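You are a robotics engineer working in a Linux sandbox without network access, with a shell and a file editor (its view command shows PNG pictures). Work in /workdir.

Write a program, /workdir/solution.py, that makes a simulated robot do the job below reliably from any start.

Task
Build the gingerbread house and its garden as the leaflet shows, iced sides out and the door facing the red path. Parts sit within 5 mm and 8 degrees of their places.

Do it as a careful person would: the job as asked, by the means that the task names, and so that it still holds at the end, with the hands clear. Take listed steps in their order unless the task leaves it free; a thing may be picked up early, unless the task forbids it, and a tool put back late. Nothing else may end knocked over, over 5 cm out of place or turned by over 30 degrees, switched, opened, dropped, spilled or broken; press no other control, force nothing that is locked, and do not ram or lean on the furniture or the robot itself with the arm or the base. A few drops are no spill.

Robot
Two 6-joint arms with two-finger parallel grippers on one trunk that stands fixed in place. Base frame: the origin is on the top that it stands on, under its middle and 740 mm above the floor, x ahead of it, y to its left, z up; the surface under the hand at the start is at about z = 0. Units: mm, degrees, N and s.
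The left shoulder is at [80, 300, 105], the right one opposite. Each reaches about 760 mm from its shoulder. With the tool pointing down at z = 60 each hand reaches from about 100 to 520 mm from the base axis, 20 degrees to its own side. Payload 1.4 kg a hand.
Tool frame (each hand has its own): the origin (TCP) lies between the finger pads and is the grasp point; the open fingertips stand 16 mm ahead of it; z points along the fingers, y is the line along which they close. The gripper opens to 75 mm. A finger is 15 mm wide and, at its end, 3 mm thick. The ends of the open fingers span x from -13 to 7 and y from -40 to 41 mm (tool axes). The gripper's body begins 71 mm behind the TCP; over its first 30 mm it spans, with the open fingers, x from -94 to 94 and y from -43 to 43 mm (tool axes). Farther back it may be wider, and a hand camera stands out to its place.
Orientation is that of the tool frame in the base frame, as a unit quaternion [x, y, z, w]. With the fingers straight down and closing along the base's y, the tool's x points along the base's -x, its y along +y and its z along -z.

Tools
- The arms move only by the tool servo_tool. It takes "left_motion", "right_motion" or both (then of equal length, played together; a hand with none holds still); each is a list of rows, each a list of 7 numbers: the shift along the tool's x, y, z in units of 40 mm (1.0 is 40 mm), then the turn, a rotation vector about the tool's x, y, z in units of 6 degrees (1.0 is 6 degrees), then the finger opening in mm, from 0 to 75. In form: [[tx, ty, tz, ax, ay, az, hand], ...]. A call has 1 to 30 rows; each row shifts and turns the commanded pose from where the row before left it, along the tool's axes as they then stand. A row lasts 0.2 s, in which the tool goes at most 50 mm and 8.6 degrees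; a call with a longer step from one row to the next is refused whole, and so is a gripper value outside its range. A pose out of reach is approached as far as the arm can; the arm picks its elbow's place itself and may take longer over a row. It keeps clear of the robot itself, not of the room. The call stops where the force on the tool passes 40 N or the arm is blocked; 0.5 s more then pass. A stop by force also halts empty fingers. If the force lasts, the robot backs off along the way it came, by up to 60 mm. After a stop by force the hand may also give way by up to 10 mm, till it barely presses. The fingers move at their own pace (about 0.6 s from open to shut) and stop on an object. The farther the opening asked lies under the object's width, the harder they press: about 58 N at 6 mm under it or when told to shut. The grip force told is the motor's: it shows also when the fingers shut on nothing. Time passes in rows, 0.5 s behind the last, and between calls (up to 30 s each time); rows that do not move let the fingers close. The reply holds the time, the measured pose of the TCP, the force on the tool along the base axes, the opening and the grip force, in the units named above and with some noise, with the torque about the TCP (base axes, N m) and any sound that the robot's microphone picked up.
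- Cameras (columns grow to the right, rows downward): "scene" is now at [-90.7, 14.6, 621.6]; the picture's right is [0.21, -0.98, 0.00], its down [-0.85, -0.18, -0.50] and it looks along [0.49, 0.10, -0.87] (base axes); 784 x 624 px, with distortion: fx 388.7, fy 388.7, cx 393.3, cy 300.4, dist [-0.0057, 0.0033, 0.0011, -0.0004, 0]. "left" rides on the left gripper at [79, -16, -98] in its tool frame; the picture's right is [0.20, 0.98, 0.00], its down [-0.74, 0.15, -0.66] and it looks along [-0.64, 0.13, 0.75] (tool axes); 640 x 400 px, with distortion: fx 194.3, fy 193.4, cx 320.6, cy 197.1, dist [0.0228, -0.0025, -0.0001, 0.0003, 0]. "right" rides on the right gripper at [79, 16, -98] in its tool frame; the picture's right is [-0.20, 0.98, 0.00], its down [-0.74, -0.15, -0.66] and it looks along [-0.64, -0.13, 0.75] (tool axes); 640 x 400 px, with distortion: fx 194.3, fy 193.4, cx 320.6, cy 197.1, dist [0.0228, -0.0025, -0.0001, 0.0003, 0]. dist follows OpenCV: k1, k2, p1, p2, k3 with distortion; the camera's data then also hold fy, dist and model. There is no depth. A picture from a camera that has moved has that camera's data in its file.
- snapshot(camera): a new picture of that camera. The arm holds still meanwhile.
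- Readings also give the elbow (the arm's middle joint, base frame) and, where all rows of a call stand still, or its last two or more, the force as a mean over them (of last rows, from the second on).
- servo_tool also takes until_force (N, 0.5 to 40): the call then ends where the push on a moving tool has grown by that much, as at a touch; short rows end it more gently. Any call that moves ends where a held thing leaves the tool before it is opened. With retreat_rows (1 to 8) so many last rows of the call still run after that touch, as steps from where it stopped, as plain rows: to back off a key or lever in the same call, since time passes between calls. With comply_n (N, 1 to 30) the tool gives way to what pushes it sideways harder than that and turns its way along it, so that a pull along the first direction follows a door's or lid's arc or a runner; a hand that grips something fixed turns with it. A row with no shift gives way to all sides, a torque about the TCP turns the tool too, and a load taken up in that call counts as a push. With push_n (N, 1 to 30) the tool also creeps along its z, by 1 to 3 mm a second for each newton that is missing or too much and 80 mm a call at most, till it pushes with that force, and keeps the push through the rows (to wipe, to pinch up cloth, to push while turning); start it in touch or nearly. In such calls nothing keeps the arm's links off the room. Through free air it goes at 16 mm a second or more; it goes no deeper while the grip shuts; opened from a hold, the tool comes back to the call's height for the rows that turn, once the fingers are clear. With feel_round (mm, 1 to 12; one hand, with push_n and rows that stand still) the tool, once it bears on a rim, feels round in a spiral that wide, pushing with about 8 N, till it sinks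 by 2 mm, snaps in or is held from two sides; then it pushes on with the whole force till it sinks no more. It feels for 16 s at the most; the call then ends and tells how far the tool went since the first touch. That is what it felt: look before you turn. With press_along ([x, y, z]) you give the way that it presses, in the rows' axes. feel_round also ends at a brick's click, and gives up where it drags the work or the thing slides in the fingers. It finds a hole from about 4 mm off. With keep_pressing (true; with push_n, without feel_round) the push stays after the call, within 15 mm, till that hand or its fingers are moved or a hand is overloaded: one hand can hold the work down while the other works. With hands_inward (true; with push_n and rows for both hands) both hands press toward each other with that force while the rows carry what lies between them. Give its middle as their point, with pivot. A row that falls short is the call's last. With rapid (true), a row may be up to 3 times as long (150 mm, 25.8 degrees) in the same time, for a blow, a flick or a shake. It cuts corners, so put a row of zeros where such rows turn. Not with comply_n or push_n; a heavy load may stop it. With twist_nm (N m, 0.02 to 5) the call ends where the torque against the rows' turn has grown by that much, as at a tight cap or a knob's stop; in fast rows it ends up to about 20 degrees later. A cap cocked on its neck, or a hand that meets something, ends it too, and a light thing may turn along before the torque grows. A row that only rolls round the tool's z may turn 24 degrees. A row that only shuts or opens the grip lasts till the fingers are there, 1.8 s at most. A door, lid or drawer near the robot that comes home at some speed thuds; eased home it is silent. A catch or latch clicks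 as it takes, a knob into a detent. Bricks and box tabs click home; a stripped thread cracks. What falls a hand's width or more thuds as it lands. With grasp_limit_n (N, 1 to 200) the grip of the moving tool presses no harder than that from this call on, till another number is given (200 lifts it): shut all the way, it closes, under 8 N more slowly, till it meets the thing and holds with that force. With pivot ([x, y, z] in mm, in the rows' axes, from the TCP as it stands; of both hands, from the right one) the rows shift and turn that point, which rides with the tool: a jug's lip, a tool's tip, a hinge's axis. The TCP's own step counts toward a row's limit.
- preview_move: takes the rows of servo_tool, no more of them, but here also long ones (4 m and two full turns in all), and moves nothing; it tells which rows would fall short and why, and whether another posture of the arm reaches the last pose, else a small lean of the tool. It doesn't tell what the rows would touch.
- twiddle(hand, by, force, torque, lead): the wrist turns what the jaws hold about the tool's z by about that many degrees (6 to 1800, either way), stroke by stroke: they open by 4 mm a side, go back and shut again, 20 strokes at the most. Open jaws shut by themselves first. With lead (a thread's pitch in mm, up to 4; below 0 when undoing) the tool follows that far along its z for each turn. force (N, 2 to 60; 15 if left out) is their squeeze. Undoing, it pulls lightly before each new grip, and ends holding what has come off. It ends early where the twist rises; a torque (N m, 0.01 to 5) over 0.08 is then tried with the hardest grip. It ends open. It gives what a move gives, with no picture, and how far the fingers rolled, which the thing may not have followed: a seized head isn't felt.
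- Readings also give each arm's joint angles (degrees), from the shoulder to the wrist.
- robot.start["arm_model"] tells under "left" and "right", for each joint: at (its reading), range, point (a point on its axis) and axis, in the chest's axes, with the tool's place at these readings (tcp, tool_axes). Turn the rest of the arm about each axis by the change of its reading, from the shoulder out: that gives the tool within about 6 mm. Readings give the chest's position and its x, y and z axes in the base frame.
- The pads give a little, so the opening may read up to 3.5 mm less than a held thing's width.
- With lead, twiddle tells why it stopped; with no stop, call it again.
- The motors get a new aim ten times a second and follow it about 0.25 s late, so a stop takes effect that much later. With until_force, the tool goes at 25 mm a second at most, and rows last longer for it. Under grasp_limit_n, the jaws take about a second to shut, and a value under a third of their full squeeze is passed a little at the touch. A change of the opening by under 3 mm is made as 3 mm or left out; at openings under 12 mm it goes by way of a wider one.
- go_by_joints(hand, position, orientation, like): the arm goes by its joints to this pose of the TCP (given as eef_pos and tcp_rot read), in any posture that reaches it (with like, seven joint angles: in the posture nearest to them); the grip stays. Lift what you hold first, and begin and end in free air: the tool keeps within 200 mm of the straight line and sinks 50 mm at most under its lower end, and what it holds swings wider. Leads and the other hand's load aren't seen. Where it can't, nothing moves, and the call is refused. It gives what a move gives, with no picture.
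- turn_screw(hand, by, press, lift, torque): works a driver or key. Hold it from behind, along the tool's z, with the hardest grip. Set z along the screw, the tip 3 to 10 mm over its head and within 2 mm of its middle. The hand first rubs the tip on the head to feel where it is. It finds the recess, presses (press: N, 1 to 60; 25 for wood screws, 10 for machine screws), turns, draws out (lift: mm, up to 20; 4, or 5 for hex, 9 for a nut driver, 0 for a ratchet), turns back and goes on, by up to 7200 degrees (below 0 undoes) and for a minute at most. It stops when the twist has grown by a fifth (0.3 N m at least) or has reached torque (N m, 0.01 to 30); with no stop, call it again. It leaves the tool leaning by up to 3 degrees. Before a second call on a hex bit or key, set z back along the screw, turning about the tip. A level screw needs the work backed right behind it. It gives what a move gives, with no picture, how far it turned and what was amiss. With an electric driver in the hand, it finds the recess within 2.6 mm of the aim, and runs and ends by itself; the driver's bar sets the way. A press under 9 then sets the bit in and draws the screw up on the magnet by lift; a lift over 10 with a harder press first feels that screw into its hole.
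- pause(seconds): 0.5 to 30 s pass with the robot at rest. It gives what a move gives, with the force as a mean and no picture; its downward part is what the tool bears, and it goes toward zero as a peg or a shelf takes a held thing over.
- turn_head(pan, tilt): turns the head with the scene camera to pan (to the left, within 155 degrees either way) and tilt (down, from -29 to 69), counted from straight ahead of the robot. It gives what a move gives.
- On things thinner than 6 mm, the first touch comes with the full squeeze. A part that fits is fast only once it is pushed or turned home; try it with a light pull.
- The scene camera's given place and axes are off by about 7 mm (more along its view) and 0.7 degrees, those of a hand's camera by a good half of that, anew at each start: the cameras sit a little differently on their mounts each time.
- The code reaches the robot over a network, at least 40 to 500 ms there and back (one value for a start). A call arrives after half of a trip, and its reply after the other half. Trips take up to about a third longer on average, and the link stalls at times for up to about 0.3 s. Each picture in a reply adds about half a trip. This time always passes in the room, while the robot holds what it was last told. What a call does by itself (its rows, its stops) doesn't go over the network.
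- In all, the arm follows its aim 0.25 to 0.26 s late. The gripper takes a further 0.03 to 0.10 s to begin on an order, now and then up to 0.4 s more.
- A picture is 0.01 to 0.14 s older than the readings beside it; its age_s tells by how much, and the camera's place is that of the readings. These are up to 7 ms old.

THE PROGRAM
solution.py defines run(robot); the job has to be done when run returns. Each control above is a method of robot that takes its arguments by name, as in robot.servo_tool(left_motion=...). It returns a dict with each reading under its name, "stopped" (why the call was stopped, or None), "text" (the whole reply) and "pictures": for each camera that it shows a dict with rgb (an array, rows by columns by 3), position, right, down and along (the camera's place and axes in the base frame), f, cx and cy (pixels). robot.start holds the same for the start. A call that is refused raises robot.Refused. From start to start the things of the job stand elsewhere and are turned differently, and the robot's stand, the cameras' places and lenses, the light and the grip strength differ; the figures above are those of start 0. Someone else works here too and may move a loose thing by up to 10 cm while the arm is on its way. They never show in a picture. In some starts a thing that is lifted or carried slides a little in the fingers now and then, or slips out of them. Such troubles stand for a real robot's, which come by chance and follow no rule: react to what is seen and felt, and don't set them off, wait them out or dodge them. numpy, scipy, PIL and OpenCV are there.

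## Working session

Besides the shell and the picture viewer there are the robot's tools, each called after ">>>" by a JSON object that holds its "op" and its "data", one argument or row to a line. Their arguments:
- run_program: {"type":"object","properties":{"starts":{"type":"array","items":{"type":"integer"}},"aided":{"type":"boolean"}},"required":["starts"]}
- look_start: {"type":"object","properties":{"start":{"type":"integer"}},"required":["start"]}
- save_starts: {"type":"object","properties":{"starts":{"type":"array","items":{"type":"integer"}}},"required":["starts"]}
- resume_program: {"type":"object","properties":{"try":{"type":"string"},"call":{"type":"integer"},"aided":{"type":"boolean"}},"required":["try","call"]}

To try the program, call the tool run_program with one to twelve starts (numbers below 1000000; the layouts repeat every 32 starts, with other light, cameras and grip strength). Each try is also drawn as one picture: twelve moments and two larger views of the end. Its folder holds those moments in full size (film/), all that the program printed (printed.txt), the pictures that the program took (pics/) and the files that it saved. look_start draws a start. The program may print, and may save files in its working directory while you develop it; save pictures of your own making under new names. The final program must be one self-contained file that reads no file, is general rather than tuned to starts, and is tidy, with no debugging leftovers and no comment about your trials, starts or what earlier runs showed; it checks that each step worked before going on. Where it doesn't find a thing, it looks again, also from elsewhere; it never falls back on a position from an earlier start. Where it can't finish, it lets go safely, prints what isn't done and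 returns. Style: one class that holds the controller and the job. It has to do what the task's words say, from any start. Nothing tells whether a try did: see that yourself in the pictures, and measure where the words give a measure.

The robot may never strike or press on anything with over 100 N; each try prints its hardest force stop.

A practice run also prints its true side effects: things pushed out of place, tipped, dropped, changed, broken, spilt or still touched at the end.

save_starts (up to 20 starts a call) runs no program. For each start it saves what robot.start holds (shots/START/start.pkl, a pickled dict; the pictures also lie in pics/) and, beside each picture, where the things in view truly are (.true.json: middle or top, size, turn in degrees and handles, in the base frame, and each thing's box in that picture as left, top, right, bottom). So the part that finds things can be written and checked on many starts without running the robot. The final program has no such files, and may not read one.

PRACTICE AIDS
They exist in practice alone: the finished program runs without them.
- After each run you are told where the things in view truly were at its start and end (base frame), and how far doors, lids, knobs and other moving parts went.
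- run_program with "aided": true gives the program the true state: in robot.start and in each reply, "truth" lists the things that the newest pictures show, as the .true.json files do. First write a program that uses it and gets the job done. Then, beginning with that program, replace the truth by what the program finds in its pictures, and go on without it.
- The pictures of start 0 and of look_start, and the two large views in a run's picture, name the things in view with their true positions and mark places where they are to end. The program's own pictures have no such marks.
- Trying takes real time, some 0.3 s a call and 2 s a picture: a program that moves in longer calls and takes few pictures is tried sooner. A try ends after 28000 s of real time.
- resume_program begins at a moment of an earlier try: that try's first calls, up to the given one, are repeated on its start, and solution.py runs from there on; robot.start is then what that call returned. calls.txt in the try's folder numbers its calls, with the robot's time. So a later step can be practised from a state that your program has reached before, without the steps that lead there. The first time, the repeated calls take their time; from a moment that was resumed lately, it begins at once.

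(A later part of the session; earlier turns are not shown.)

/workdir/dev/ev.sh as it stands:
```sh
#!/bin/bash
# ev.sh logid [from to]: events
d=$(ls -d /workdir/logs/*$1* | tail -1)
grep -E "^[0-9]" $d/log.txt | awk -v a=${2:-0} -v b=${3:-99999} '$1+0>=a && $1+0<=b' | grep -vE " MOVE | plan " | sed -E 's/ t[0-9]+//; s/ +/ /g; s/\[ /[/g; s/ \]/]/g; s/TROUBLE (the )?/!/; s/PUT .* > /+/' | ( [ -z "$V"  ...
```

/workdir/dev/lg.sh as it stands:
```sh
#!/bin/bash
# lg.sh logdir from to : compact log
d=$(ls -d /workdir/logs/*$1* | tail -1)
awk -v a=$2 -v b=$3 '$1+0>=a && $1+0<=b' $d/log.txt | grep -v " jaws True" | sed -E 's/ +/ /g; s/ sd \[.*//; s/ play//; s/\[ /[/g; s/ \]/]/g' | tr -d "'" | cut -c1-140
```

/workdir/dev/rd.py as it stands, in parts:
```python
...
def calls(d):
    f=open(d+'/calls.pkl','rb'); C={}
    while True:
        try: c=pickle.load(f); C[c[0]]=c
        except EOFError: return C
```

>>> {"op": "run_program", "data": {
  "starts": [33,35,37,38,41,45],
  "aided": true
}}

```text
start 33: the program ran to its end; ended at 3358 s after 1393 calls; force stops 0; side effects: ginger front broken; ginger fence1 is still touched; picture: runs/019_start33/film.png
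truly, at the start (base frame, mm): snow board middle [308.0, 167.0, 9.0], turned -93.0 degrees; front gable middle [416.0, 550.0, 68.0], turned -3.0 degrees; side wall middle [409.0, 424.0, 40.0], turned -3.0 degrees; roof panel middle [236.0, 312.0, 30.0], turned -133.0 degrees; lower tree half middle [457.0, -39.0, 39.0], turned 0.0 degrees; upper tree half middle [457.0, -167.0, 45.0], turned 0.0 degrees; garden fence middle [381.0, -39.0, 27.0], turned 0.0 degrees; back gable middle [412.0, 488.0, 68.0], turned -3.0 degrees; side wall middle [405.0, 360.0, 40.0], turned -3.0 degrees; roof panel middle [216.0, 613.0, 26.0], turned -135.0 degrees; lower tree half middle [457.0, -103.0, 39.0], turned 0.0 degrees; upper tree half middle [457.0, -231.0, 45.0], turned 0.0 degrees; garden fence middle [381.0, -103.0, 27.0], turned 0.0 degrees; gingerbread man middle [381.0, -167.0, 37.0], turned 0.0 degrees; candy stick middle [235.0, -135.0, 26.0], turned -90.0 degrees; red lollipop middle [427.0, -279.0, 16.0], turned -35.0 degrees
truly, at the end (base frame, mm): snow board middle [308.0, 167.0, 9.0], turned -93.0 degrees; front gable middle [207.0, 171.0, 19.0], turned -93.0 degrees; side wall middle [338.0, 217.0, 42.0], turned 177.0 degrees; roof panel middle [134.0, 40.0, 13.0], turned -177.0 degrees; lower tree half middle [262.0, 274.0, 41.0], turned -93.0 degrees; upper tree half middle [262.0, 275.0, 59.0], turned -4.0 degrees; garden fence middle [223.0, 441.0, 39.0], turned 15.0 degrees; back gable middle [395.0, 160.0, 70.0], turned 87.0 degrees; side wall middle [333.0, 114.0, 42.0], turned -3.0 degrees; lower tree half middle [250.0, 64.0, 41.0], turned 87.0 degrees; upper tree half middle [250.0, 64.0, 59.0], turned -3.0 degrees; garden fence middle [214.0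, 230.0, 56.0], turned -92.0 degrees; gingerbread man middle [381.0, -167.0, 37.0], turned 0.0 degrees; candy stick middle [235.0, -135.0, 26.0], turned -90.0 degrees; red lollipop middle [331.0, 274.0, 40.0], turned 88.0 degrees; orange lollipop middle [393.0, 268.0, 40.0], turned 64.0 degrees
LOG /workdir/logs/30222721_7741
^^^^^^^^^^^^^^^^^^^^^^^^^^^^^^^^^^^^^^^^^^^
  File "/workdir/dev/house.py", line 1935, in put_down
    self.note_setback(part, trouble)
    ~~~~~~~~~~~~~~~~~^^^^^^^^^^^^^^^
  File "/workdir/dev/spy.py", line 72, in note_setback
    if s.most<0: raise Abort()
                 ^^^^^^^^^^^^^
spy.Abort

EMPTY ['front gable', 'left roof panel', 'right roof panel', 'candy stick', 'left fence', 'right fence', 'gingerbread man'] real 4147

start 35: the program ran to its end; ended at 4668 s after 2298 calls; force stops 0; side effects: none; picture: runs/019_start35/film.png
truly, at the start (base frame, mm): snow board middle [345.0, 160.0, 9.0], turned -90.0 degrees; front gable middle [408.0, 548.0, 68.0], turned 3.0 degrees; side wall middle [414.0, 421.0, 40.0], turned 3.0 degrees; roof panel middle [391.0, 87.0, 31.0], turned 176.0 degrees; lower tree half middle [457.0, -39.0, 39.0], turned 0.0 degrees; upper tree half middle [457.0, -167.0, 45.0], turned 0.0 degrees; garden fence middle [381.0, -39.0, 27.0], turned 0.0 degrees; back gable middle [411.0, 485.0, 68.0], turned 3.0 degrees; side wall middle [417.0, 357.0, 40.0], turned 3.0 degrees; roof panel middle [224.0, 536.0, 29.0], turned -100.0 degrees; lower tree half middle [457.0, -103.0, 39.0], turned 0.0 degrees; upper tree half middle [457.0, -231.0, 45.0], turned 0.0 degrees; garden fence middle [381.0, -103.0, 27.0], turned 0.0 degrees; gingerbread man middle [381.0, -167.0, 37.0],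 turned 0.0 degrees; candy stick middle [235.0, -135.0, 26.0], turned -90.0 degrees; red lollipop middle [553.0, -143.0, 8.0], turned 130.0 degrees
truly, at the end (base frame, mm): snow board middle [345.0, 159.0, 9.0], turned -90.0 degrees; front gable middle [312.0, 158.0, 70.0], turned -90.0 degrees; roof panel middle [142.0, 97.0, 13.0], turned 66.0 degrees; lower tree half middle [457.0, -39.0, 39.0], turned 0.0 degrees; upper tree half middle [457.0, -167.0, 45.0], turned 0.0 degrees; garden fence middle [381.0, -39.0, 27.0], turned 0.0 degrees; back gable middle [445.0, 158.0, 69.0], turned 90.0 degrees; side wall middle [374.0, 109.0, 42.0], turned 0.0 degrees; lower tree half middle [457.0, -103.0, 39.0], turned 0.0 degrees; upper tree half middle [457.0, -231.0, 45.0], turned 0.0 degrees; garden fence middle [381.0, -103.0, 27.0], turned 0.0 degrees; gingerbread man middle [381.0, -167.0, 37.0], turned 0.0 degrees; candy stick middle [235.0, -135.0, 26.0], turned -90.0 degrees; yellow gumdrop middle [349.0, 49.0, 21.0], turned -48.0 degrees; purple gumdrop middle [387.0, 49.0, 21.0], turned 168.0 degrees; green gumdrop middle [428.0, 50.0, 21.0], turned 2.0 degrees
LOG /workdir/logs/30222706_7697
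n build
    self.fill(seat)
    ~~~~~~~~~^^^^^^
  File "/workdir/dev/house.py", line 2009, in fill
    self.note_setback(part, trouble)
    ~~~~~~~~~~~~~~~~~^^^^^^^^^^^^^^^
  File "/workdir/dev/spy.py", line 72, in note_setback
    if s.most<0: raise Abort()
                 ^^^^^^^^^^^^^
spy.Abort

EMPTY ['left roof panel', 'right roof panel', 'candy stick', 'left lower tree half', 'right lower tree half', 'left upper tree half', 'right upper tree half', 'left fence', 'right fence', 'gingerbread man'] real 6244

start 37: the program ran to its end; ended at 1929 s after 1081 calls; force stops 0; side effects: none; picture: runs/019_start37/film.png
truly, at the start (base frame, mm): snow board middle [356.0, -233.0, 9.0], turned -97.0 degrees; front gable middle [422.0, 179.0, 68.0], turned 1.0 degrees; side wall middle [424.0, 53.0, 40.0], turned 1.0 degrees; roof panel middle [395.0, -191.0, 31.0], turned -60.0 degrees; lower tree half middle [457.0, -439.0, 39.0], turned 0.0 degrees; upper tree half middle [457.0, -567.0, 45.0], turned 0.0 degrees; garden fence middle [381.0, -439.0, 27.0], turned 0.0 degrees; back gable middle [423.0, 117.0, 68.0], turned 1.0 degrees; side wall middle [426.0, -11.0, 40.0], turned 1.0 degrees; roof panel middle [206.0, 96.0, 29.0], turned -126.0 degrees; lower tree half middle [457.0, -503.0, 39.0], turned 0.0 degrees; upper tree half middle [457.0, -631.0, 45.0], turned 0.0 degrees; garden fence middle [381.0, -503.0, 27.0], turned 0.0 degrees; gingerbread man middle [381.0, -567.0, 37.0], turned 0.0 degrees; candy stick middle [235.0, -535.0, 26.0], turned -90.0 degrees; red lollipop middle [291.0, -731.0, 8.0], turned 36.0 degrees
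truly, at the end (base frame, mm): snow board middle [356.0, -233.0, 9.0], turned -97.0 degrees; front gable middle [324.0, -229.0, 70.0], turned -97.0 degrees; side wall middle [391.0, -185.0, 42.0], turned 173.0 degrees; roof panel middle [390.0, -194.0, 108.0], turned -97.0 degrees; lower tree half middle [316.0, -123.0, 41.0], turned 84.0 degrees; upper tree half middle [316.0, -122.0, 59.0], turned -6.0 degrees; garden fence middle [273.0, -171.0, 29.0], turned 83.0 degrees; back gable middle [443.0, -244.0, 70.0], turned 83.0 degrees; roof panel middle [380.0, -279.0, 108.0], turned -97.0 degrees; lower tree half middle [291.0, -333.0, 41.0], turned 83.0 degrees; upper tree half middle [291.0, -333.0, 59.0], turned -6.0 degrees; garden fence middle [260.0, -274.0, 29.0], turned 83.0 degrees; gingerbread man middle [267.0, -223.0, 39.0], turned 83.0 degrees; candy stick middle [384.0, -237.0, 140.0], turned -7.0 degrees; red lollipop middle [386.0, -126.0, 40.0], turned 56.0 degrees; orange lollipop middle [440.0, -134.0, 40.0], turned 16.0 degrees
LOG /workdir/logs/30222706_7712
The house and its garden are built.
EMPTY [] real 2247

start 38: the program ran to its end; ended at 2774 s after 1156 calls; force stops 0; side effects: none; picture: runs/019_start38/film.png
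truly, at the start (base frame, mm): snow board middle [317.0, 120.0, 9.0], turned -81.0 degrees; front gable middle [406.0, 518.0, 68.0], turned 0.0 degrees; side wall middle [406.0, 391.0, 40.0], turned 0.0 degrees; roof panel middle [181.0, 416.0, 29.0], turned 100.0 degrees; lower tree half middle [457.0, -89.0, 39.0], turned 0.0 degrees; upper tree half middle [457.0, -217.0, 45.0], turned 0.0 degrees; garden fence middle [381.0, -89.0, 27.0], turned 0.0 degrees; back gable middle [406.0, 455.0, 68.0], turned 0.0 degrees; side wall middle [407.0, 327.0, 40.0], turned 0.0 degrees; roof panel middle [257.0, 163.0, 31.0], turned -128.0 degrees; lower tree half middle [457.0, -153.0, 39.0], turned 0.0 degrees; upper tree half middle [457.0, -281.0, 45.0], turned 0.0 degrees; garden fence middle [381.0, -153.0, 27.0], turned 0.0 degrees; gingerbread man middle [381.0, -217.0, 37.0], turned 0.0 degrees; candy stick middle [235.0, -185.0, 26.0], turned -90.0 degrees; red lollipop middle [393.0, -367.0, 8.0], turned 118.0 degrees
truly, at the end (base frame, mm): snow board middle [317.0, 120.0, 9.0], turned -81.0 degrees; front gable middle [285.0, 116.0, 70.0], turned -81.0 degrees; roof panel middle [339.0, 168.0, 108.0], turned 99.0 degrees; lower tree half middle [250.0, 218.0, 41.0], turned -81.0 degrees; upper tree half middle [249.0, 218.0, 59.0], turned 9.0 degrees; garden fence middle [220.0, 158.0, 29.0], turned -81.0 degrees; back gable middle [404.0, 135.0, 70.0], turned 99.0 degrees; side wall middle [353.0, 74.0, 42.0], turned 9.0 degrees; roof panel middle [352.0, 83.0, 108.0], turned 99.0 degrees; lower tree half middle [281.0, 9.0, 41.0], turned 99.0 degrees; upper tree half middle [281.0, 9.0, 59.0], turned 9.0 degrees; garden fence middle [237.0, 56.0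, 29.0], turned 99.0 degrees; gingerbread man middle [229.0, 106.0, 39.0], turned 99.0 degrees; candy stick middle [347.0, 126.0, 140.0], turned 9.0 degrees; red lollipop middle [320.0, 230.0, 40.0], turned 126.0 degrees; orange lollipop middle [378.0, 239.0, 40.0], turned 32.0 degrees
LOG /workdir/logs/30222706_7717
The house and its garden are built.
EMPTY [] real 3026

start 41: the program ran to its end; ended at 3552 s after 1879 calls; force stops 0; side effects: none; picture: runs/019_start41/film.png
truly, at the start (base frame, mm): snow board middle [330.0, 153.0, 9.0], turned -88.0 degrees; front gable middle [423.0, 558.0, 68.0], turned 2.0 degrees; side wall middle [427.0, 432.0, 40.0], turned 2.0 degrees; roof panel middle [226.0, 179.0, 31.0], turned 148.0 degrees; lower tree half middle [457.0, -39.0, 39.0], turned 0.0 degrees; upper tree half middle [457.0, -167.0, 45.0], turned 0.0 degrees; garden fence middle [381.0, -39.0, 27.0], turned 0.0 degrees; back gable middle [425.0, 496.0, 68.0], turned 2.0 degrees; side wall middle [429.0, 368.0, 40.0], turned 2.0 degrees; roof panel middle [181.0, 482.0, 27.0], turned -77.0 degrees; lower tree half middle [457.0, -103.0, 39.0], turned 0.0 degrees; upper tree half middle [457.0, -231.0, 45.0], turned 0.0 degrees; garden fence middle [381.0, -103.0, 27.0], turned 0.0 degrees; gingerbread man middle [381.0, -167.0, 37.0], turned 0.0 degrees; candy stick middle [235.0, -135.0, 26.0], turned -90.0 degrees; red lollipop middle [182.0, -147.0, 16.0], turned -136.0 degrees
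truly, at the end (base frame, mm): snow board middle [330.0, 152.0, 9.0], turned -88.0 degrees; front gable middle [298.0, 151.0, 70.0], turned -89.0 degrees; side wall middle [357.0, 204.0, 42.0], turned -178.0 degrees; roof panel middle [359.0, 110.0, 108.0], turned 92.0 degrees; garden fence middle [239.0, 203.0, 29.0], turned -88.0 degrees; back gable middle [418.0, 154.0, 70.0], turned 92.0 degrees; roof panel middle [301.0, 319.0, 13.0], turned -5.0 degrees; lower tree half middle [281.0, 46.0, 41.0], turned 92.0 degrees; upper tree half middle [280.0, 46.0, 59.0], turned 2.0 degrees; garden fence middle [242.0, 98.0, 29.0], turned 92.0 degrees; gingerbread man middle [241.0, 149.0, 39.0], turned 92.0 degrees; candy stick middle [356.0, 121.0, 120.0], turned 3.0 degrees; red lollipop middle [348.0, 261.0, 40.0], turned -176.0 degrees; orange lollipop middle [402.0, 263.0, 40.0], turned -127.0 degrees; yellow gumdrop middle [337.0, 42.0, 21.0], turned 11.0 degrees; purple gumdrop middle [376.0, 44.0, 21.0], turned 157.0 degrees
LOG /workdir/logs/30222720_7732
n build
    self.fill(seat)
    ~~~~~~~~~^^^^^^
  File "/workdir/dev/house.py", line 2009, in fill
    self.note_setback(part, trouble)
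    ~~~~~~~~~~~~~~~~~^^^^^^^^^^^^^^^
  File "/workdir/dev/spy.py", line 72, in note_setback
    if s.most<0: raise Abort()
                 ^^^^^^^^^^^^^
spy.Abort

EMPTY ['left roof panel', 'left lower tree half', 'left upper tree half'] real 4315

start 45: the program ran to its end; ended at 1404 s after 739 calls; force stops 0; side effects: ginger lolly red broken; ginger roof1 is still touched; picture: runs/019_start45/film.png
truly, at the start (base frame, mm): snow board middle [348.0, -148.0, 9.0], turned -90.0 degrees; front gable middle [389.0, 260.0, 68.0], turned 6.0 degrees; side wall middle [402.0, 134.0, 40.0], turned 6.0 degrees; roof panel middle [167.0, 9.0, 27.0], turned 135.0 degrees; lower tree half middle [457.0, -339.0, 39.0], turned 0.0 degrees; upper tree half middle [457.0, -467.0, 45.0], turned 0.0 degrees; garden fence middle [381.0, -339.0, 27.0], turned 0.0 degrees; back gable middle [395.0, 197.0, 68.0], turned 6.0 degrees; side wall middle [409.0, 70.0, 40.0], turned 6.0 degrees; roof panel middle [205.0, 306.0, 24.0], turned -29.0 degrees; lower tree half middle [457.0, -403.0, 39.0], turned 0.0 degrees; upper tree half middle [457.0, -531.0, 45.0], turned 0.0 degrees; garden fence middle [381.0, -403.0, 27.0], turned 0.0 degrees; gingerbread man middle [381.0, -467.0, 37.0], turned 0.0 degrees; candy stick middle [235.0, -435.0, 26.0], turned -90.0 degrees; red lollipop middle [408.0, -642.0, 8.0], turned 38.0 degrees
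truly, at the end (base frame, mm): snow board middle [348.0, -148.0, 9.0], turned -90.0 degrees; front gable middle [315.0, -149.0, 70.0], turned -89.0 degrees; side wall middle [376.0, -96.0, 42.0], turned -179.0 degrees; roof panel middle [167.0, 9.0, 27.0], turned 135.0 degrees; lower tree half middle [457.0, -339.0, 39.0], turned 0.0 degrees; upper tree half middle [457.0, -467.0, 45.0], turned 0.0 degrees; garden fence middle [381.0, -339.0, 27.0], turned 0.0 degrees; back gable middle [436.0, -148.0, 70.0], turned 90.0 degrees; side wall middle [377.0, -199.0, 42.0], turned 1.0 degrees; roof panel middle [205.0, 305.0, 44.0], turned -29.0 degrees; lower tree half middle [457.0, -403.0, 39.0], turned 0.0 degrees; upper tree half middle [457.0, -531.0, 45.0], turned 0.0 degrees; garden fence middle [381.0, -403.0, 27.0], turned 0.0 degrees; gingerbread man middle [381.0, -467.0, 37.0], turned 0.0 degrees; candy stick middle [235.0, -435.0, 26.0], turned -90.0 degrees; red lollipop middle [151.0, -163.0, 8.0], turned -145.0 degrees
LOG /workdir/logs/30222706_7721
^^^^^^^^^^^^^^^^^^^^^^^^^^^^^^^^^^^^^^^^^^^
  File "/workdir/dev/house.py", line 1935, in put_down
    self.note_setback(part, trouble)
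    ~~~~~~~~~~~~~~~~~^^^^^^^^^^^^^^^
  File "/workdir/dev/spy.py", line 72, in note_setback
    if s.most<0: raise Abort()
                 ^^^^^^^^^^^^^
spy.Abort

EMPTY ['red lollipop', 'left roof panel', 'right roof panel', 'candy stick', 'left lower tree half', 'right lower tree half', 'left upper tree half', 'right upper tree half', 'left fence', 'right fence', 'gingerbread man'] real 1559
```

```bash
cd /workdir/dev; for l in 7741 7697 7712 7717 7732 7721; do echo "== $l"; ./ev.sh $l; done
```

```text
== 7741
; 93 +table; 133 +back gable; 161 +left wall; 187 +right wall; 212 +back gable; 249 !front gable does not sit in its place; 266 !front gable is not where it was seenx2; 326 !no way to take the front gable to its placex6; 363 !right arm cannot reach that far; 488 !orange lollipop does not go in; 505 +table; 506 gone roof [130.7 33.8 14.6]; 545 +orange lollipop; 579 +table; 706 !red lollipop does not go in; 723 +table; 846 !red lollipop does not go in; 864 +table; 920 +red lollipop; 949 +green gumdrop; 972 +purple gumdrop; 1006 +yellow gumdrop; 1030 +left lower tree half; 1073 +right lower tree half; 1100 +right upper tree half; 1129 +left upper tree half; 1154 +right upper tree half; 1265 !fence does not go in; 1283 +table; 1393 !fence does not go in; 1393 END real 4147 cpu 284
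== 7697
; 94 +tablex2; 197 +front gable; 226 +left wall; 249 +right wall; 277 +back gable; 305 +front gable; 340 +tablex2; 424 +orange lollipop; 461 +table; 550 +red lollipop; 575 +green gumdrop; 598 +purple gumdrop; 654 +yellow gumdrop; 789 !roof does not go in; 806 +table; 943 !roof does not go in; 961 +table; 1093 !roof does not go in; 1109 +table; 1250 !roof does not go in; 1251 !cannot put the roof down; 1357 !board is not where it was; 1375 +table; 1505 !left arm cannot reach that far; 1524 +table; 1657 !roof does not go in; 1675 +table; 1682 !roof is not where it was seen; 1755 !cannot find the roof; 1791 !roof is not where it was seen; 1926 !roof does not go in; 1941 +table; 2057 !roof does not go in; 2075 +table; 2207 !roof does not go in; 2225 +table; 2298 !cannot find the roof; 2298 END real 6244 cpu 511
== 7712
; 90 +table; 196 +front gable; 223 +left wall; 246 +right wall; 274 +back gable; 303 +front gable; 435 !orange lollipop does not go in; 453 +table; 486 +orange lollipop; 521 +table; 559 +red lollipop; 587 +green gumdrop; 612 +purple gumdrop; 647 +yellow gumdrop; 726 !left arm cannot reach that far; 743 +table; 791 +left roof panel; 837 +right roof panel; 863 +candy stick; 890 +left lower tree half; 916 +right lower tree half; 939 +left upper tree half; 963 +right upper tree half; 990 +left fence; 1029 +right fence; 1059 +gingerbread man; 1059 CHECK; 1081 END real 2247 cpu 185
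== 7717
; 88 +tablex2; 148 +front gable; 178 +left wall; 204 +right wall; 230 +front gable; 259 +back gable; 286 +front gable; 402 !orange lollipop does not go in; 417 +table; 547 !orange lollipop does not go in; 565 +table; 606 +orange lollipop; 642 +table; 692 +red lollipop; 721 +green gumdrop; 764 +purple gumdrop; 802 +yellow gumdrop; 843 +left roof panel; 922 +right roof panel; 947 +candy stick; 973 +left lower tree half; 998 +right lower tree half; 1024 +left upper tree half; 1051 +right upper tree half; 1080 +left fence; 1106 +right fence; 1134 +gingerbread man; 1134 CHECK; 1156 END real 3026 cpu 215
== 7732
; 93 +table; 159 +back gable; 184 +left wall; 210 +right wall; 238 +back gable; 266 +front gable; 302 +table; 338 +orange lollipop; 378 +red lollipop; 406 +green gumdrop; 434 +purple gumdrop; 462 HEMMED left 22x2; 483 +yellow gumdrop; 613 !roof does not go inx2; 647 +table; 789 !roof does not go in; 802 +table; 929 !roof does not go in; 945 +table; 985 +left roof panel; 1031 +right roof panel; 1059 +candy stick; 1086 +left lower tree half; 1113 +right lower tree half; 1139 +right upper tree half; 1165 +left upper tree half; 1193 +right upper tree half; 1223 +left fence; 1251 +right fence; 1278 +gingerbread man; 1278 CHECK; 1305 !red lollipop does not sit in its placex3; 1482 !board is not where it was; 1500 +table; 1536 +red lollipop; 1536 CHECK; 1553 !upper tree does not sit in its place; 1566 !lower tree does not sit in its place; 1581 !roof does not sit in its place; 1598 !orange lollipop does not sit in its place; 1699 !cannot find the roofx2; 1810 +orange lollipop; 1879 !cannot find the roof; 1879 END real 4315 cpu 378
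== 7721
; 115 gone orange lollipop [431.7 -575.2 6.6]; 155 +table; 181 +front gable; 209 +left wall; 234 +right wall; 262 +back gable; 305 +front gable; 341 +table; 412 +orange lollipop; 449 +table; 469 !fingers missed the red lollipop; 486 !right arm stopped: a pose was out of reachx12; 541 +green gumdrop; 562 +purple gumdrop; 593 +yellow gumdrop; 713 !roof does not go inx2; 739 END real 1559 cpu 174
```

View /workdir/runs/019_start37/film.png

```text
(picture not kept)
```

```bash
cd /workdir/dev; ./lg.sh 7741 212 252; cat sh.py; cat rd.py
```

```text
 212 see left board True [n324 q0.76 e117 b0,0, n324 q0.76 e117 b0,0] d [0.8 -1.2 0.6 -0.3 -0.1 0.2]
 212 see left back gable True [n90 q0.72 e27 b1,-0, n112 q0.54 e15 b-0,0] d [-0.6 -0.8 -0.1 -0.4 -0.3 -0.2]
212 t495 PUT back gable > back gable [-0.5 -0.8 -0.1 -0.4 -0.2 -0.2]
213 t495 MOVE front gable [423.4 546.9 68.3]
213 t495 plan front gable left cost 5.4 spare 16 0.1s
 215 settle travel left 27 at [418.5 545.9 158.3] lag [-0.7 -1. 0.5] F [-1.7 -2.8 -2.2] w 22.5 
 216 see left front gable True [n90 q0.61 e16 b0,0, n88 q0.71 e23 b-0,-0] d [-2.8 -0. -1.3 0.1 0.3 -0.6]
 217 settle glide left 15 at [416.9 546.7 112.9] lag [-0.4 -0.1 0.7] F [-1.7 -1.8 -1.3] w 22.5 
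 218 see left front gable True [n138 q0.62 e30 b1,0, n135 q0.48 e9 b0,0] d [-0.6 0.6 -0. 0. 0.1 -0.1]
 219 settle glide left 9 at [417.8 546.1 112.8] lag [-0.2 -0.5 0.1] F [-0.8 -1.9 -0.7] w 22.5 
 220 grip pick left 1 at [417.7 546.4 112.9] lag [-0.3 -0.2 0.2] F [-1.2 0. -0.6] w 4.4 
 221 settle glide left 16 at [415.5 546.2 141.] lag [-2.2 -0.6 -2.5] F [0.9 -0.6 -1.9] w 4.4 
 222 see left front gable True [n139 q0.64 e32 b-1,0,-0, n131 q0.67 e33 b-0,0,-0] d [1.2 0.6 0.4 0.4 -0.2 -0.1]
 225 settle travel left 32 at [268.3 171.5 143.5] lag [1.7 1.9 -1.9] F [-0.8 -0.5 0.] w 4.4 
 226 see left board True [n174 q0.80 e69 b-0,0, n172 q0.81 e70 b-0,0] d [-0.3 -0.3 0.3 -0.2 0.2 0.4]
 226 see left front gable True [n140 q0.66 e34 b-0,1,-0, n139 q0.68 e37 b-1,-0,-0] d [-0.2 0.1 0.4 0. -0. -0.2]
 227 settle glide left 11 at [274.3 170. 128.5] lag [-1.2 1.6 -1.7] F [0.4 0.2 -0.5] w 4.4 
 228 see left board True [n186 q0.82 e78 b-0,0, n186 q0.82 e78 b-0,0] d [-0.2 -0.1 0.1 -0.1 0. 0.1]
 228 see left front gable True [n141 q0.64 e33 b-0,0,-0, n137 q0.65 e32 b-1,-0,-0] d [-0.1 -0. 0.2 -0. 0. -0.1]
 229 settle glide left 9 at [275.5 169.4 128.7] lag [0.1 1.2 -1.2] F [1.8 -0.6 -0.3] w 4.4 
 230 see left board True [n186 q0.82 e77 b-0,0, n186 q0.81 e77 b-0,0] d [-0.3 -0.4 0. -0.1 0. -0.]
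 230 see left front gable True [n138 q0.63 e30 b0,0,0, n130 q0.54 e17 b0,-0,-0] d [-0.2 -0. 0.1 -0. 0.1 -0.]
 231 settle glide left 9 at [275. 168.8 129.2] lag [-0.4 0.6 -0.6] F [0.9 -0.3 -0.2] w 4.4 
 232 see left board True [n186 q0.80 e74 b-0,0, n186 q0.81 e75 b-0,0] d [0.3 0.1 0.1 -0. -0. 0.]
 232 see left front gable True [n138 q0.65 e33 b-0,0,-0, n137 q0.65 e33 b-1,-0,-0] d [-0. -0. 0.1 -0. 0. -0.]
 233 settle glide left 9 at [275.6 167.6 129.3] lag [0.1 -0.6 -0.4] F [1.8 -0.3 1.2] w 4.4 
 234 settle glide left 10 at [277.1 167.5 127.4] lag [-0.1 -0.6 0.7] F [0.6 0.5 -0.7] w 4.4 
 234 height [13.7] of 11 [0.9 0. 13.7 0.1 -0.2 -0.2]
 235 settle glide left 14 at [277.2 167.2 116.8] lag [0. -0.8 0.1] F [0.2 0.3 -1.3] w 4.4 
 235 height [3.2] of 11 [0.9 0.1 3.2 -0. -0. 0.2]
 236 settle glide left 10 at [277.5 167.2 113.6] lag [0.3 -0.8 0.9] F [-0.2 -0.7 0.1] w 4.4 
 236 height [-0.1] of 11 [0.9 0.7 -0.1 0.2 -0. 0.]
 237 see left board True [n212 q0.78 e80 b-1,0, n215 q0.78 e82 b-1,-0] d [-0.4 0.1 -0.1 -0. 0.1 0.1]
 237 see left front gable True [n136 q0.56 e20 b-1,0,-0, n92 q0.56 e14 b-0,0,-0] d [0. -0. 0.1 -0. -0. -0.]
 237 height [0.] of 11 [0.6 0.3 0. 0.2 -0. -0.]
 237 release front gable front gable err [0.6 0.3 0. 0.2 -0. -0.]
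 238 grip release left 1 at [278. 167.4 113.7] lag [0.5 -0.5 0.9] F [0.1 0. 0.] w 20.4 
 239 settle glide left 15 at [277.6 167. 160.2] lag [0.2 -1. 1.1] F [-0.2 0.1 -1.6] w 20.4 
 240 see left board True [n219 q0.53 e28 b-0,-0, n219 q0.52 e27 b-0,-0] d [0.1 -0.2 0.1 -0. -0. 0.]
 240 see left front gable False [n98 q0.21 e-21 b1,0, n97 q0.38 e-3 b-0,-0] d [0. 0. 0. -0. -0. 0.]
 242 travel reaches left 21 at [212.4 145. 95.1] lag [0.4 -1.3 3.5] F [-0.5 -1.1 1.8] w 20.4 
 243 see left board True [n263 q0.70 e79 b0,0, n262 q0.70 e78 b0,-0] d [-0.4 -0.7 -0.2 -0.2 0.1 -0.]
 243 see left front gable False [n316 q0.10 e-89 b-0,-0, n111 q0.22 e-23 b-0,0] d [0. -0. 0. -0. -0. -0.]
 245 travel reaches left 29 at [324.4 149.6 156.3] lag [0.4 0.2 4.5] F [1.4 -0.4 2.9] w 20.4 
 246 see left board True [n263 q0.62 e56 b1,0, n256 q0.62 e56 b1,0] d [-0.1 0.5 0.5 0. 0. 0.1]
 246 see left front gable False [n193 q0.13 e-51 b-0,-0, n119 q0.21 e-25 b-0,-0] d [0. 0. -0. 0. -0. 0.]
 248 travel reaches left 8 at [310.9 200. 170.1] lag [0.9 -0.6 1.7] F [2.7 -1.1 3.] w 20.4 
 249 see left board True [n231 q0.64 e55 b1,0, n231 q0.65 e56 b1,0] d [-0.1 -0.2 0.4 -0. -0. -0.1]
 249 see left front gable False [n351 q0.11 e-94 b-0,-0, n354 q0.10 e-100 b0,0] d [0. 0. 0. -0. -0. -0.]
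249 t583 TROUBLE the front gable does not sit in its place
 252 travel park left 17 at [219.1 478.4 220.3] lag [-0.6 0.4 -3.6] F [1. -0.9 -3.] w 20.4 
# sh.py logid calls... : pictures with the model overlaid (after-fit state if available)
from rd import *
import glob
from lib import sheet
def logdir(k): return sorted(glob.glob('/workdir/logs/*%s*'%k))[-1]
def viewat(d,n,after=False):
    b=restore('%s/s%04d.gz'%(d,n)); pic=load('%s/p%04d.gz'%(d,n))
    class R:
        def snapshot(s,camera): return {'pictures':{camera:pic}}
    b.robot=R(); name=calls(d)[n][2]['camera']; v=b.take_view(b.scene if name=='scene' else b.arms[name].camera)
    return b,v,pic
def overlay(b,v,pic,things,s=2,crop=None,pts=True):
    im=cv2.resize(np.asarray(pic['rgb'],np.uint8),None,fx=s,fy=s,interpolation=cv2.INTER_CUBIC)
    for t in things if pts else ():
        pose=inverse(b.where(v.camera))@b.where(t); e=b.edges_in_sight(v,t)(pose)
        for p in project(v,apply(pose,e['point'])):
            x,y=np.round((p+.5)*s-.5).astype(int); im[max(y-1,0):y+1,max(x-1,0):x+1]=(0,255,0) if t is not b.board else (0,160,255)
    if crop: x0,y0,x1,y1=crop; im=im[int(y0*s):int(y1*s),int(x0*s):int(x1*s)]
    return im if v.camera is b.scene else im[::-1,::-1]
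def grid(ims,cols,path='/tmp/v.png'):
    h=max(i.shape[0] for i in ims); w=max(i.shape[1] for i in ims); G=np.zeros((h*((len(ims)-1)//cols+1),w*cols,3),np.uint8)
    for k,i in enumerate(ims): G[k//cols*h:k//cols*h+i.shape[0],k%cols*w:k%cols*w+i.shape[1]]=i
    cv2.imwrite(path,G[...,::-1])
if __name__=='__main__':
    d=logdir(sys.argv[1]); ims=[]; opt={a.split('=')[0]:eval(a.split('=')[1]) for a in sys.argv[2:] if '=' in a}
    for n in [int(a) for a in sys.argv[2:] if '=' not in a]:
        b,v,pic=viewat(d,n)
        if opt.get('fit',1):
            for t in [b.board]+[a.held for a in b.arms.values() if a.held]: b.observe(v,t)
        im=np.ascontiguousarray(overlay(b,v,pic,b.known(),opt.get('s',2),opt.get('crop',(200,80,440,260)),opt.get('pts',1))); cv2.putText(im,str(n),(4,16),0,.55,(255,255,0),2); ims.append(im)
    grid(ims,opt.get('cols',2))
from spy import *
def calls(d):
    f=open(d+'/calls.pkl','rb'); C={}
    while True:
        try: c=pickle.load(f); C[c[0]]=c
        except EOFError: return C
```

```bash
cd /workdir/dev; python sh.py 7741 232 237 240 243 s=1 'crop=(0,0,640,400)'; python - <<'E'
from rd import *
C=calls('/workdir/logs/30222721_7741')
for n in range(213,250):
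    r=C[n][3]
    t=[x for x in (r.get('truth') or []) if 'front' in x['name']]
    if t: print(n,C[n][1],{k:v for k,v in t[0].items() if k not in('name','box')})
    if n in (235,236,238,239): print(r['text'][:600])
E
```

```text
213 snapshot {'centre': [416.0, 550.0, 68.0], 'size': [110.0, 10.0, 126.0], 'yaw': -3.0, 'tilt': 0, 'foot_top_z': [5.0, 131.0]}
214 preview_move {'centre': [416.0, 550.0, 68.0], 'size': [110.0, 10.0, 126.0], 'yaw': -3.0, 'tilt': 0, 'foot_top_z': [5.0, 131.0]}
215 servo_tool {'centre': [416.0, 550.0, 68.0], 'size': [110.0, 10.0, 126.0], 'yaw': -3.0, 'tilt': 0, 'foot_top_z': [5.0, 131.0]}
216 snapshot {'centre': [416.0, 550.0, 68.0], 'size': [110.0, 10.0, 126.0], 'yaw': -3.0, 'tilt': 0, 'foot_top_z': [5.0, 131.0]}
217 servo_tool {'centre': [416.0, 550.0, 68.0], 'size': [110.0, 10.0, 126.0], 'yaw': -3.0, 'tilt': 0, 'foot_top_z': [5.0, 131.0]}
218 snapshot {'centre': [416.0, 550.0, 68.0], 'size': [110.0, 10.0, 126.0], 'yaw': -3.0, 'tilt': 0, 'foot_top_z': [5.0, 131.0]}
219 servo_tool {'centre': [416.0, 550.0, 68.0], 'size': [110.0, 10.0, 126.0], 'yaw': -3.0, 'tilt': 0, 'foot_top_z': [5.0, 131.0]}
220 servo_tool {'centre': [416.0, 550.0, 68.0], 'size': [110.0, 10.0, 126.0], 'yaw': -4.0, 'tilt': 0, 'foot_top_z': [5.0, 131.0]}
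221 servo_tool {'centre': [413.0, 551.0, 96.0], 'size': [110.0, 10.0, 126.0], 'yaw': -4.0, 'tilt': 1, 'foot_top_z': [32.0, 159.0]}
222 snapshot {'centre': [413.0, 551.0, 96.0], 'size': [110.0, 10.0, 126.0], 'yaw': -4.0, 'tilt': 1, 'foot_top_z': [32.0, 159.0]}
223 preview_move {'centre': [413.0, 551.0, 96.0], 'size': [110.0, 10.0, 126.0], 'yaw': -4.0, 'tilt': 1, 'foot_top_z': [32.0, 159.0]}
224 servo_tool {'centre': [266.0, 174.0, 99.0], 'size': [110.0, 10.0, 126.0], 'yaw': -94.0, 'tilt': 1, 'foot_top_z': [35.0, 163.0]}
225 servo_tool {'centre': [266.0, 175.0, 99.0], 'size': [110.0, 10.0, 126.0], 'yaw': -94.0, 'tilt': 1, 'foot_top_z': [35.0, 163.0]}
226 snapshot {'centre': [266.0, 175.0, 99.0], 'size': [110.0, 10.0, 126.0], 'yaw': -94.0, 'tilt': 1, 'foot_top_z': [35.0, 163.0]}
227 servo_tool {'centre': [272.0, 173.0, 84.0], 'size': [110.0, 10.0, 126.0], 'yaw': -93.0, 'tilt': 1, 'foot_top_z': [21.0, 148.0]}
228 snapshot {'centre': [272.0, 173.0, 84.0], 'size': [110.0, 10.0, 126.0], 'yaw': -93.0, 'tilt': 1, 'foot_top_z': [21.0, 148.0]}
229 servo_tool {'centre': [273.0, 172.0, 85.0], 'size': [110.0, 10.0, 126.0], 'yaw': -93.0, 'tilt': 0, 'foot_top_z': [21.0, 148.0]}
230 snapshot {'centre': [273.0, 172.0, 85.0], 'size': [110.0, 10.0, 126.0], 'yaw': -93.0, 'tilt': 0, 'foot_top_z': [21.0, 148.0]}
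231 servo_tool {'centre': [272.0, 171.0, 85.0], 'size': [110.0, 10.0, 126.0], 'yaw': -93.0, 'tilt': 0, 'foot_top_z': [22.0, 148.0]}
232 snapshot {'centre': [272.0, 171.0, 85.0], 'size': [110.0, 10.0, 126.0], 'yaw': -93.0, 'tilt': 0, 'foot_top_z': [22.0, 148.0]}
233 servo_tool {'centre': [273.0, 170.0, 86.0], 'size': [110.0, 10.0, 126.0], 'yaw': -93.0, 'tilt': 0, 'foot_top_z': [22.0, 149.0]}
234 servo_tool {'centre': [274.0, 170.0, 83.0], 'size': [110.0, 10.0, 126.0], 'yaw': -93.0, 'tilt': 0, 'foot_top_z': [20.0, 147.0]}
235 servo_tool {'centre': [275.0, 170.0, 73.0], 'size': [110.0, 10.0, 126.0], 'yaw': -93.0, 'tilt': 0, 'foot_top_z': [10.0, 137.0]}
t: 552.8
left_eef_pos: [277.7, 166.6, 118.6]
left_tcp_rot: [0.706, 0.65, -0.198, 0.2]
left_force: [0.2, 0.3, -1.3]
left_wrist_torque: [-0.02, 0.03, 0.0]
left_gripper_width: 4.4
left_grip_force: 14.5
left_joint angles: [20.2, -12.0, 0.0, 117.7, 63.0, 59.1, -71.3]
left_elbow: [27.0, 311.9, 363.0]
right_eef_pos: [216.0, -485.9, 224.9]
right_tcp_rot: [0.406, 0.876, -0.108, 0.236]
right_force: [1.1, 0.0, 0.7]
right_wrist_torque: [-0.04, -0.01, -0.03]
right_gripper_width: 75.0
right_grip_force: 0.0
right_joint angles: [-50.1, -20.0, 0.0, 100.0, 69.9, 89.7, -0.3]
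right_elbow: [14.9, -246.0, 352.9]
le
236 servo_tool {'centre': [275.0, 170.0, 70.0], 'size': [110.0, 10.0, 126.0], 'yaw': -93.0, 'tilt': 0, 'foot_top_z': [7.0, 133.0]}
t: 555.8
left_eef_pos: [278.0, 166.7, 115.4]
left_tcp_rot: [0.707, 0.649, -0.197, 0.202]
left_force: [-0.2, -0.7, 0.1]
left_wrist_torque: [0.02, -0.02, -0.02]
left_gripper_width: 4.4
left_grip_force: 14.3
left_joint angles: [20.3, -12.0, 0.0, 118.4, 62.1, 59.1, -71.5]
left_elbow: [27.0, 311.9, 363.0]
right_eef_pos: [216.0, -485.9, 224.9]
right_tcp_rot: [0.406, 0.876, -0.108, 0.236]
right_force: [-0.2, 0.5, -0.7]
right_wrist_torque: [0.02, -0.01, -0.02]
right_gripper_width: 75.0
right_grip_force: 0.0
right_joint angles: [-50.1, -20.0, 0.0, 100.0, 69.9, 89.7, -0.3]
right_elbow: [14.9, -246.0, 35
237 snapshot {'centre': [275.0, 170.0, 70.0], 'size': [110.0, 10.0, 126.0], 'yaw': -93.0, 'tilt': 0, 'foot_top_z': [7.0, 133.0]}
238 servo_tool {'centre': [271.0, 170.0, 70.0], 'size': [110.0, 10.0, 126.0], 'yaw': -93.0, 'tilt': 5, 'foot_top_z': [6.0, 133.0]}
t: 558.3
left_eef_pos: [278.2, 167.0, 115.4]
left_tcp_rot: [0.707, 0.649, -0.197, 0.202]
left_force: [0.1, 0.0, 0.0]
left_mean force: [0.06, 0.02, -0.62]
left_wrist_torque: [-0.02, -0.04, 0.01]
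left_gripper_width: 20.4
left_grip_force: 0.0
left_joint angles: [20.2, -12.0, 0.0, 118.4, 62.1, 59.1, -71.5]
left_elbow: [27.0, 311.9, 363.0]
right_eef_pos: [216.0, -485.9, 224.9]
right_tcp_rot: [0.406, 0.876, -0.108, 0.236]
right_force: [-0.5, -0.2, -0.4]
right_mean force: [-0.38, 0.26, -0.18]
right_wrist_torque: [-0.03, 0.01, 0.03]
right_gripper_width: 75.0
right_grip_force: 0.1
right_joint angles: [
239 servo_tool {'centre': [254.0, 171.0, 66.0], 'size': [110.0, 10.0, 126.0], 'yaw': -93.0, 'tilt': 22, 'foot_top_z': [6.0, 127.0]}
t: 562.3
left_eef_pos: [277.8, 166.7, 161.6]
left_tcp_rot: [0.709, 0.646, -0.199, 0.202]
left_force: [-0.2, 0.1, -1.6]
left_wrist_torque: [0.0, 0.0, -0.02]
left_gripper_width: 20.4
left_grip_force: 0.1
left_joint angles: [20.1, -11.5, 0.0, 107.6, 72.7, 58.8, -72.1]
left_elbow: [29.2, 311.2, 364.0]
right_eef_pos: [216.0, -485.9, 224.9]
right_tcp_rot: [0.406, 0.876, -0.108, 0.236]
right_force: [-0.4, -0.4, -0.7]
right_wrist_torque: [-0.06, 0.03, 0.0]
right_gripper_width: 75.0
right_grip_force: 0.1
right_joint angles: [-50.1, -20.0, 0.0, 100.0, 70.0, 89.7, -0.3]
right_elbow: [14.9, -246.0, 352.9]
240 snapshot {'centre': [254.0, 171.0, 66.0], 'size': [110.0, 10.0, 126.0], 'yaw': -93.0, 'tilt': 22, 'foot_top_z': [6.0, 127.0]}
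241 preview_move {'centre': [254.0, 171.0, 66.0], 'size': [110.0, 10.0, 126.0], 'yaw': -93.0, 'tilt': 22, 'foot_top_z': [6.0, 127.0]}
242 servo_tool {'centre': [254.0, 171.0, 66.0], 'size': [110.0, 10.0, 126.0], 'yaw': -93.0, 'tilt': 22, 'foot_top_z': [6.0, 127.0]}
243 snapshot {'centre': [254.0, 171.0, 66.0], 'size': [110.0, 10.0, 126.0], 'yaw': -93.0, 'tilt': 22, 'foot_top_z': [6.0, 127.0]}
244 preview_move {'centre': [254.0, 171.0, 66.0], 'size': [110.0, 10.0, 126.0], 'yaw': -93.0, 'tilt': 22, 'foot_top_z': [6.0, 127.0]}
245 servo_tool {'centre': [254.0, 171.0, 66.0], 'size': [110.0, 10.0, 126.0], 'yaw': -93.0, 'tilt': 22, 'foot_top_z': [6.0, 127.0]}
246 snapshot {'centre': [254.0, 171.0, 66.0], 'size': [110.0, 10.0, 126.0], 'yaw': -93.0, 'tilt': 22, 'foot_top_z': [6.0, 127.0]}
247 preview_move {'centre': [254.0, 171.0, 66.0], 'size': [110.0, 10.0, 126.0], 'yaw': -93.0, 'tilt': 22, 'foot_top_z': [6.0, 127.0]}
248 servo_tool {'centre': [254.0, 171.0, 66.0], 'size': [110.0, 10.0, 126.0], 'yaw': -93.0, 'tilt': 22, 'foot_top_z': [6.0, 127.0]}
249 snapshot {'centre': [254.0, 171.0, 66.0], 'size': [110.0, 10.0, 126.0], 'yaw': -93.0, 'tilt': 22, 'foot_top_z': [6.0, 127.0]}
```

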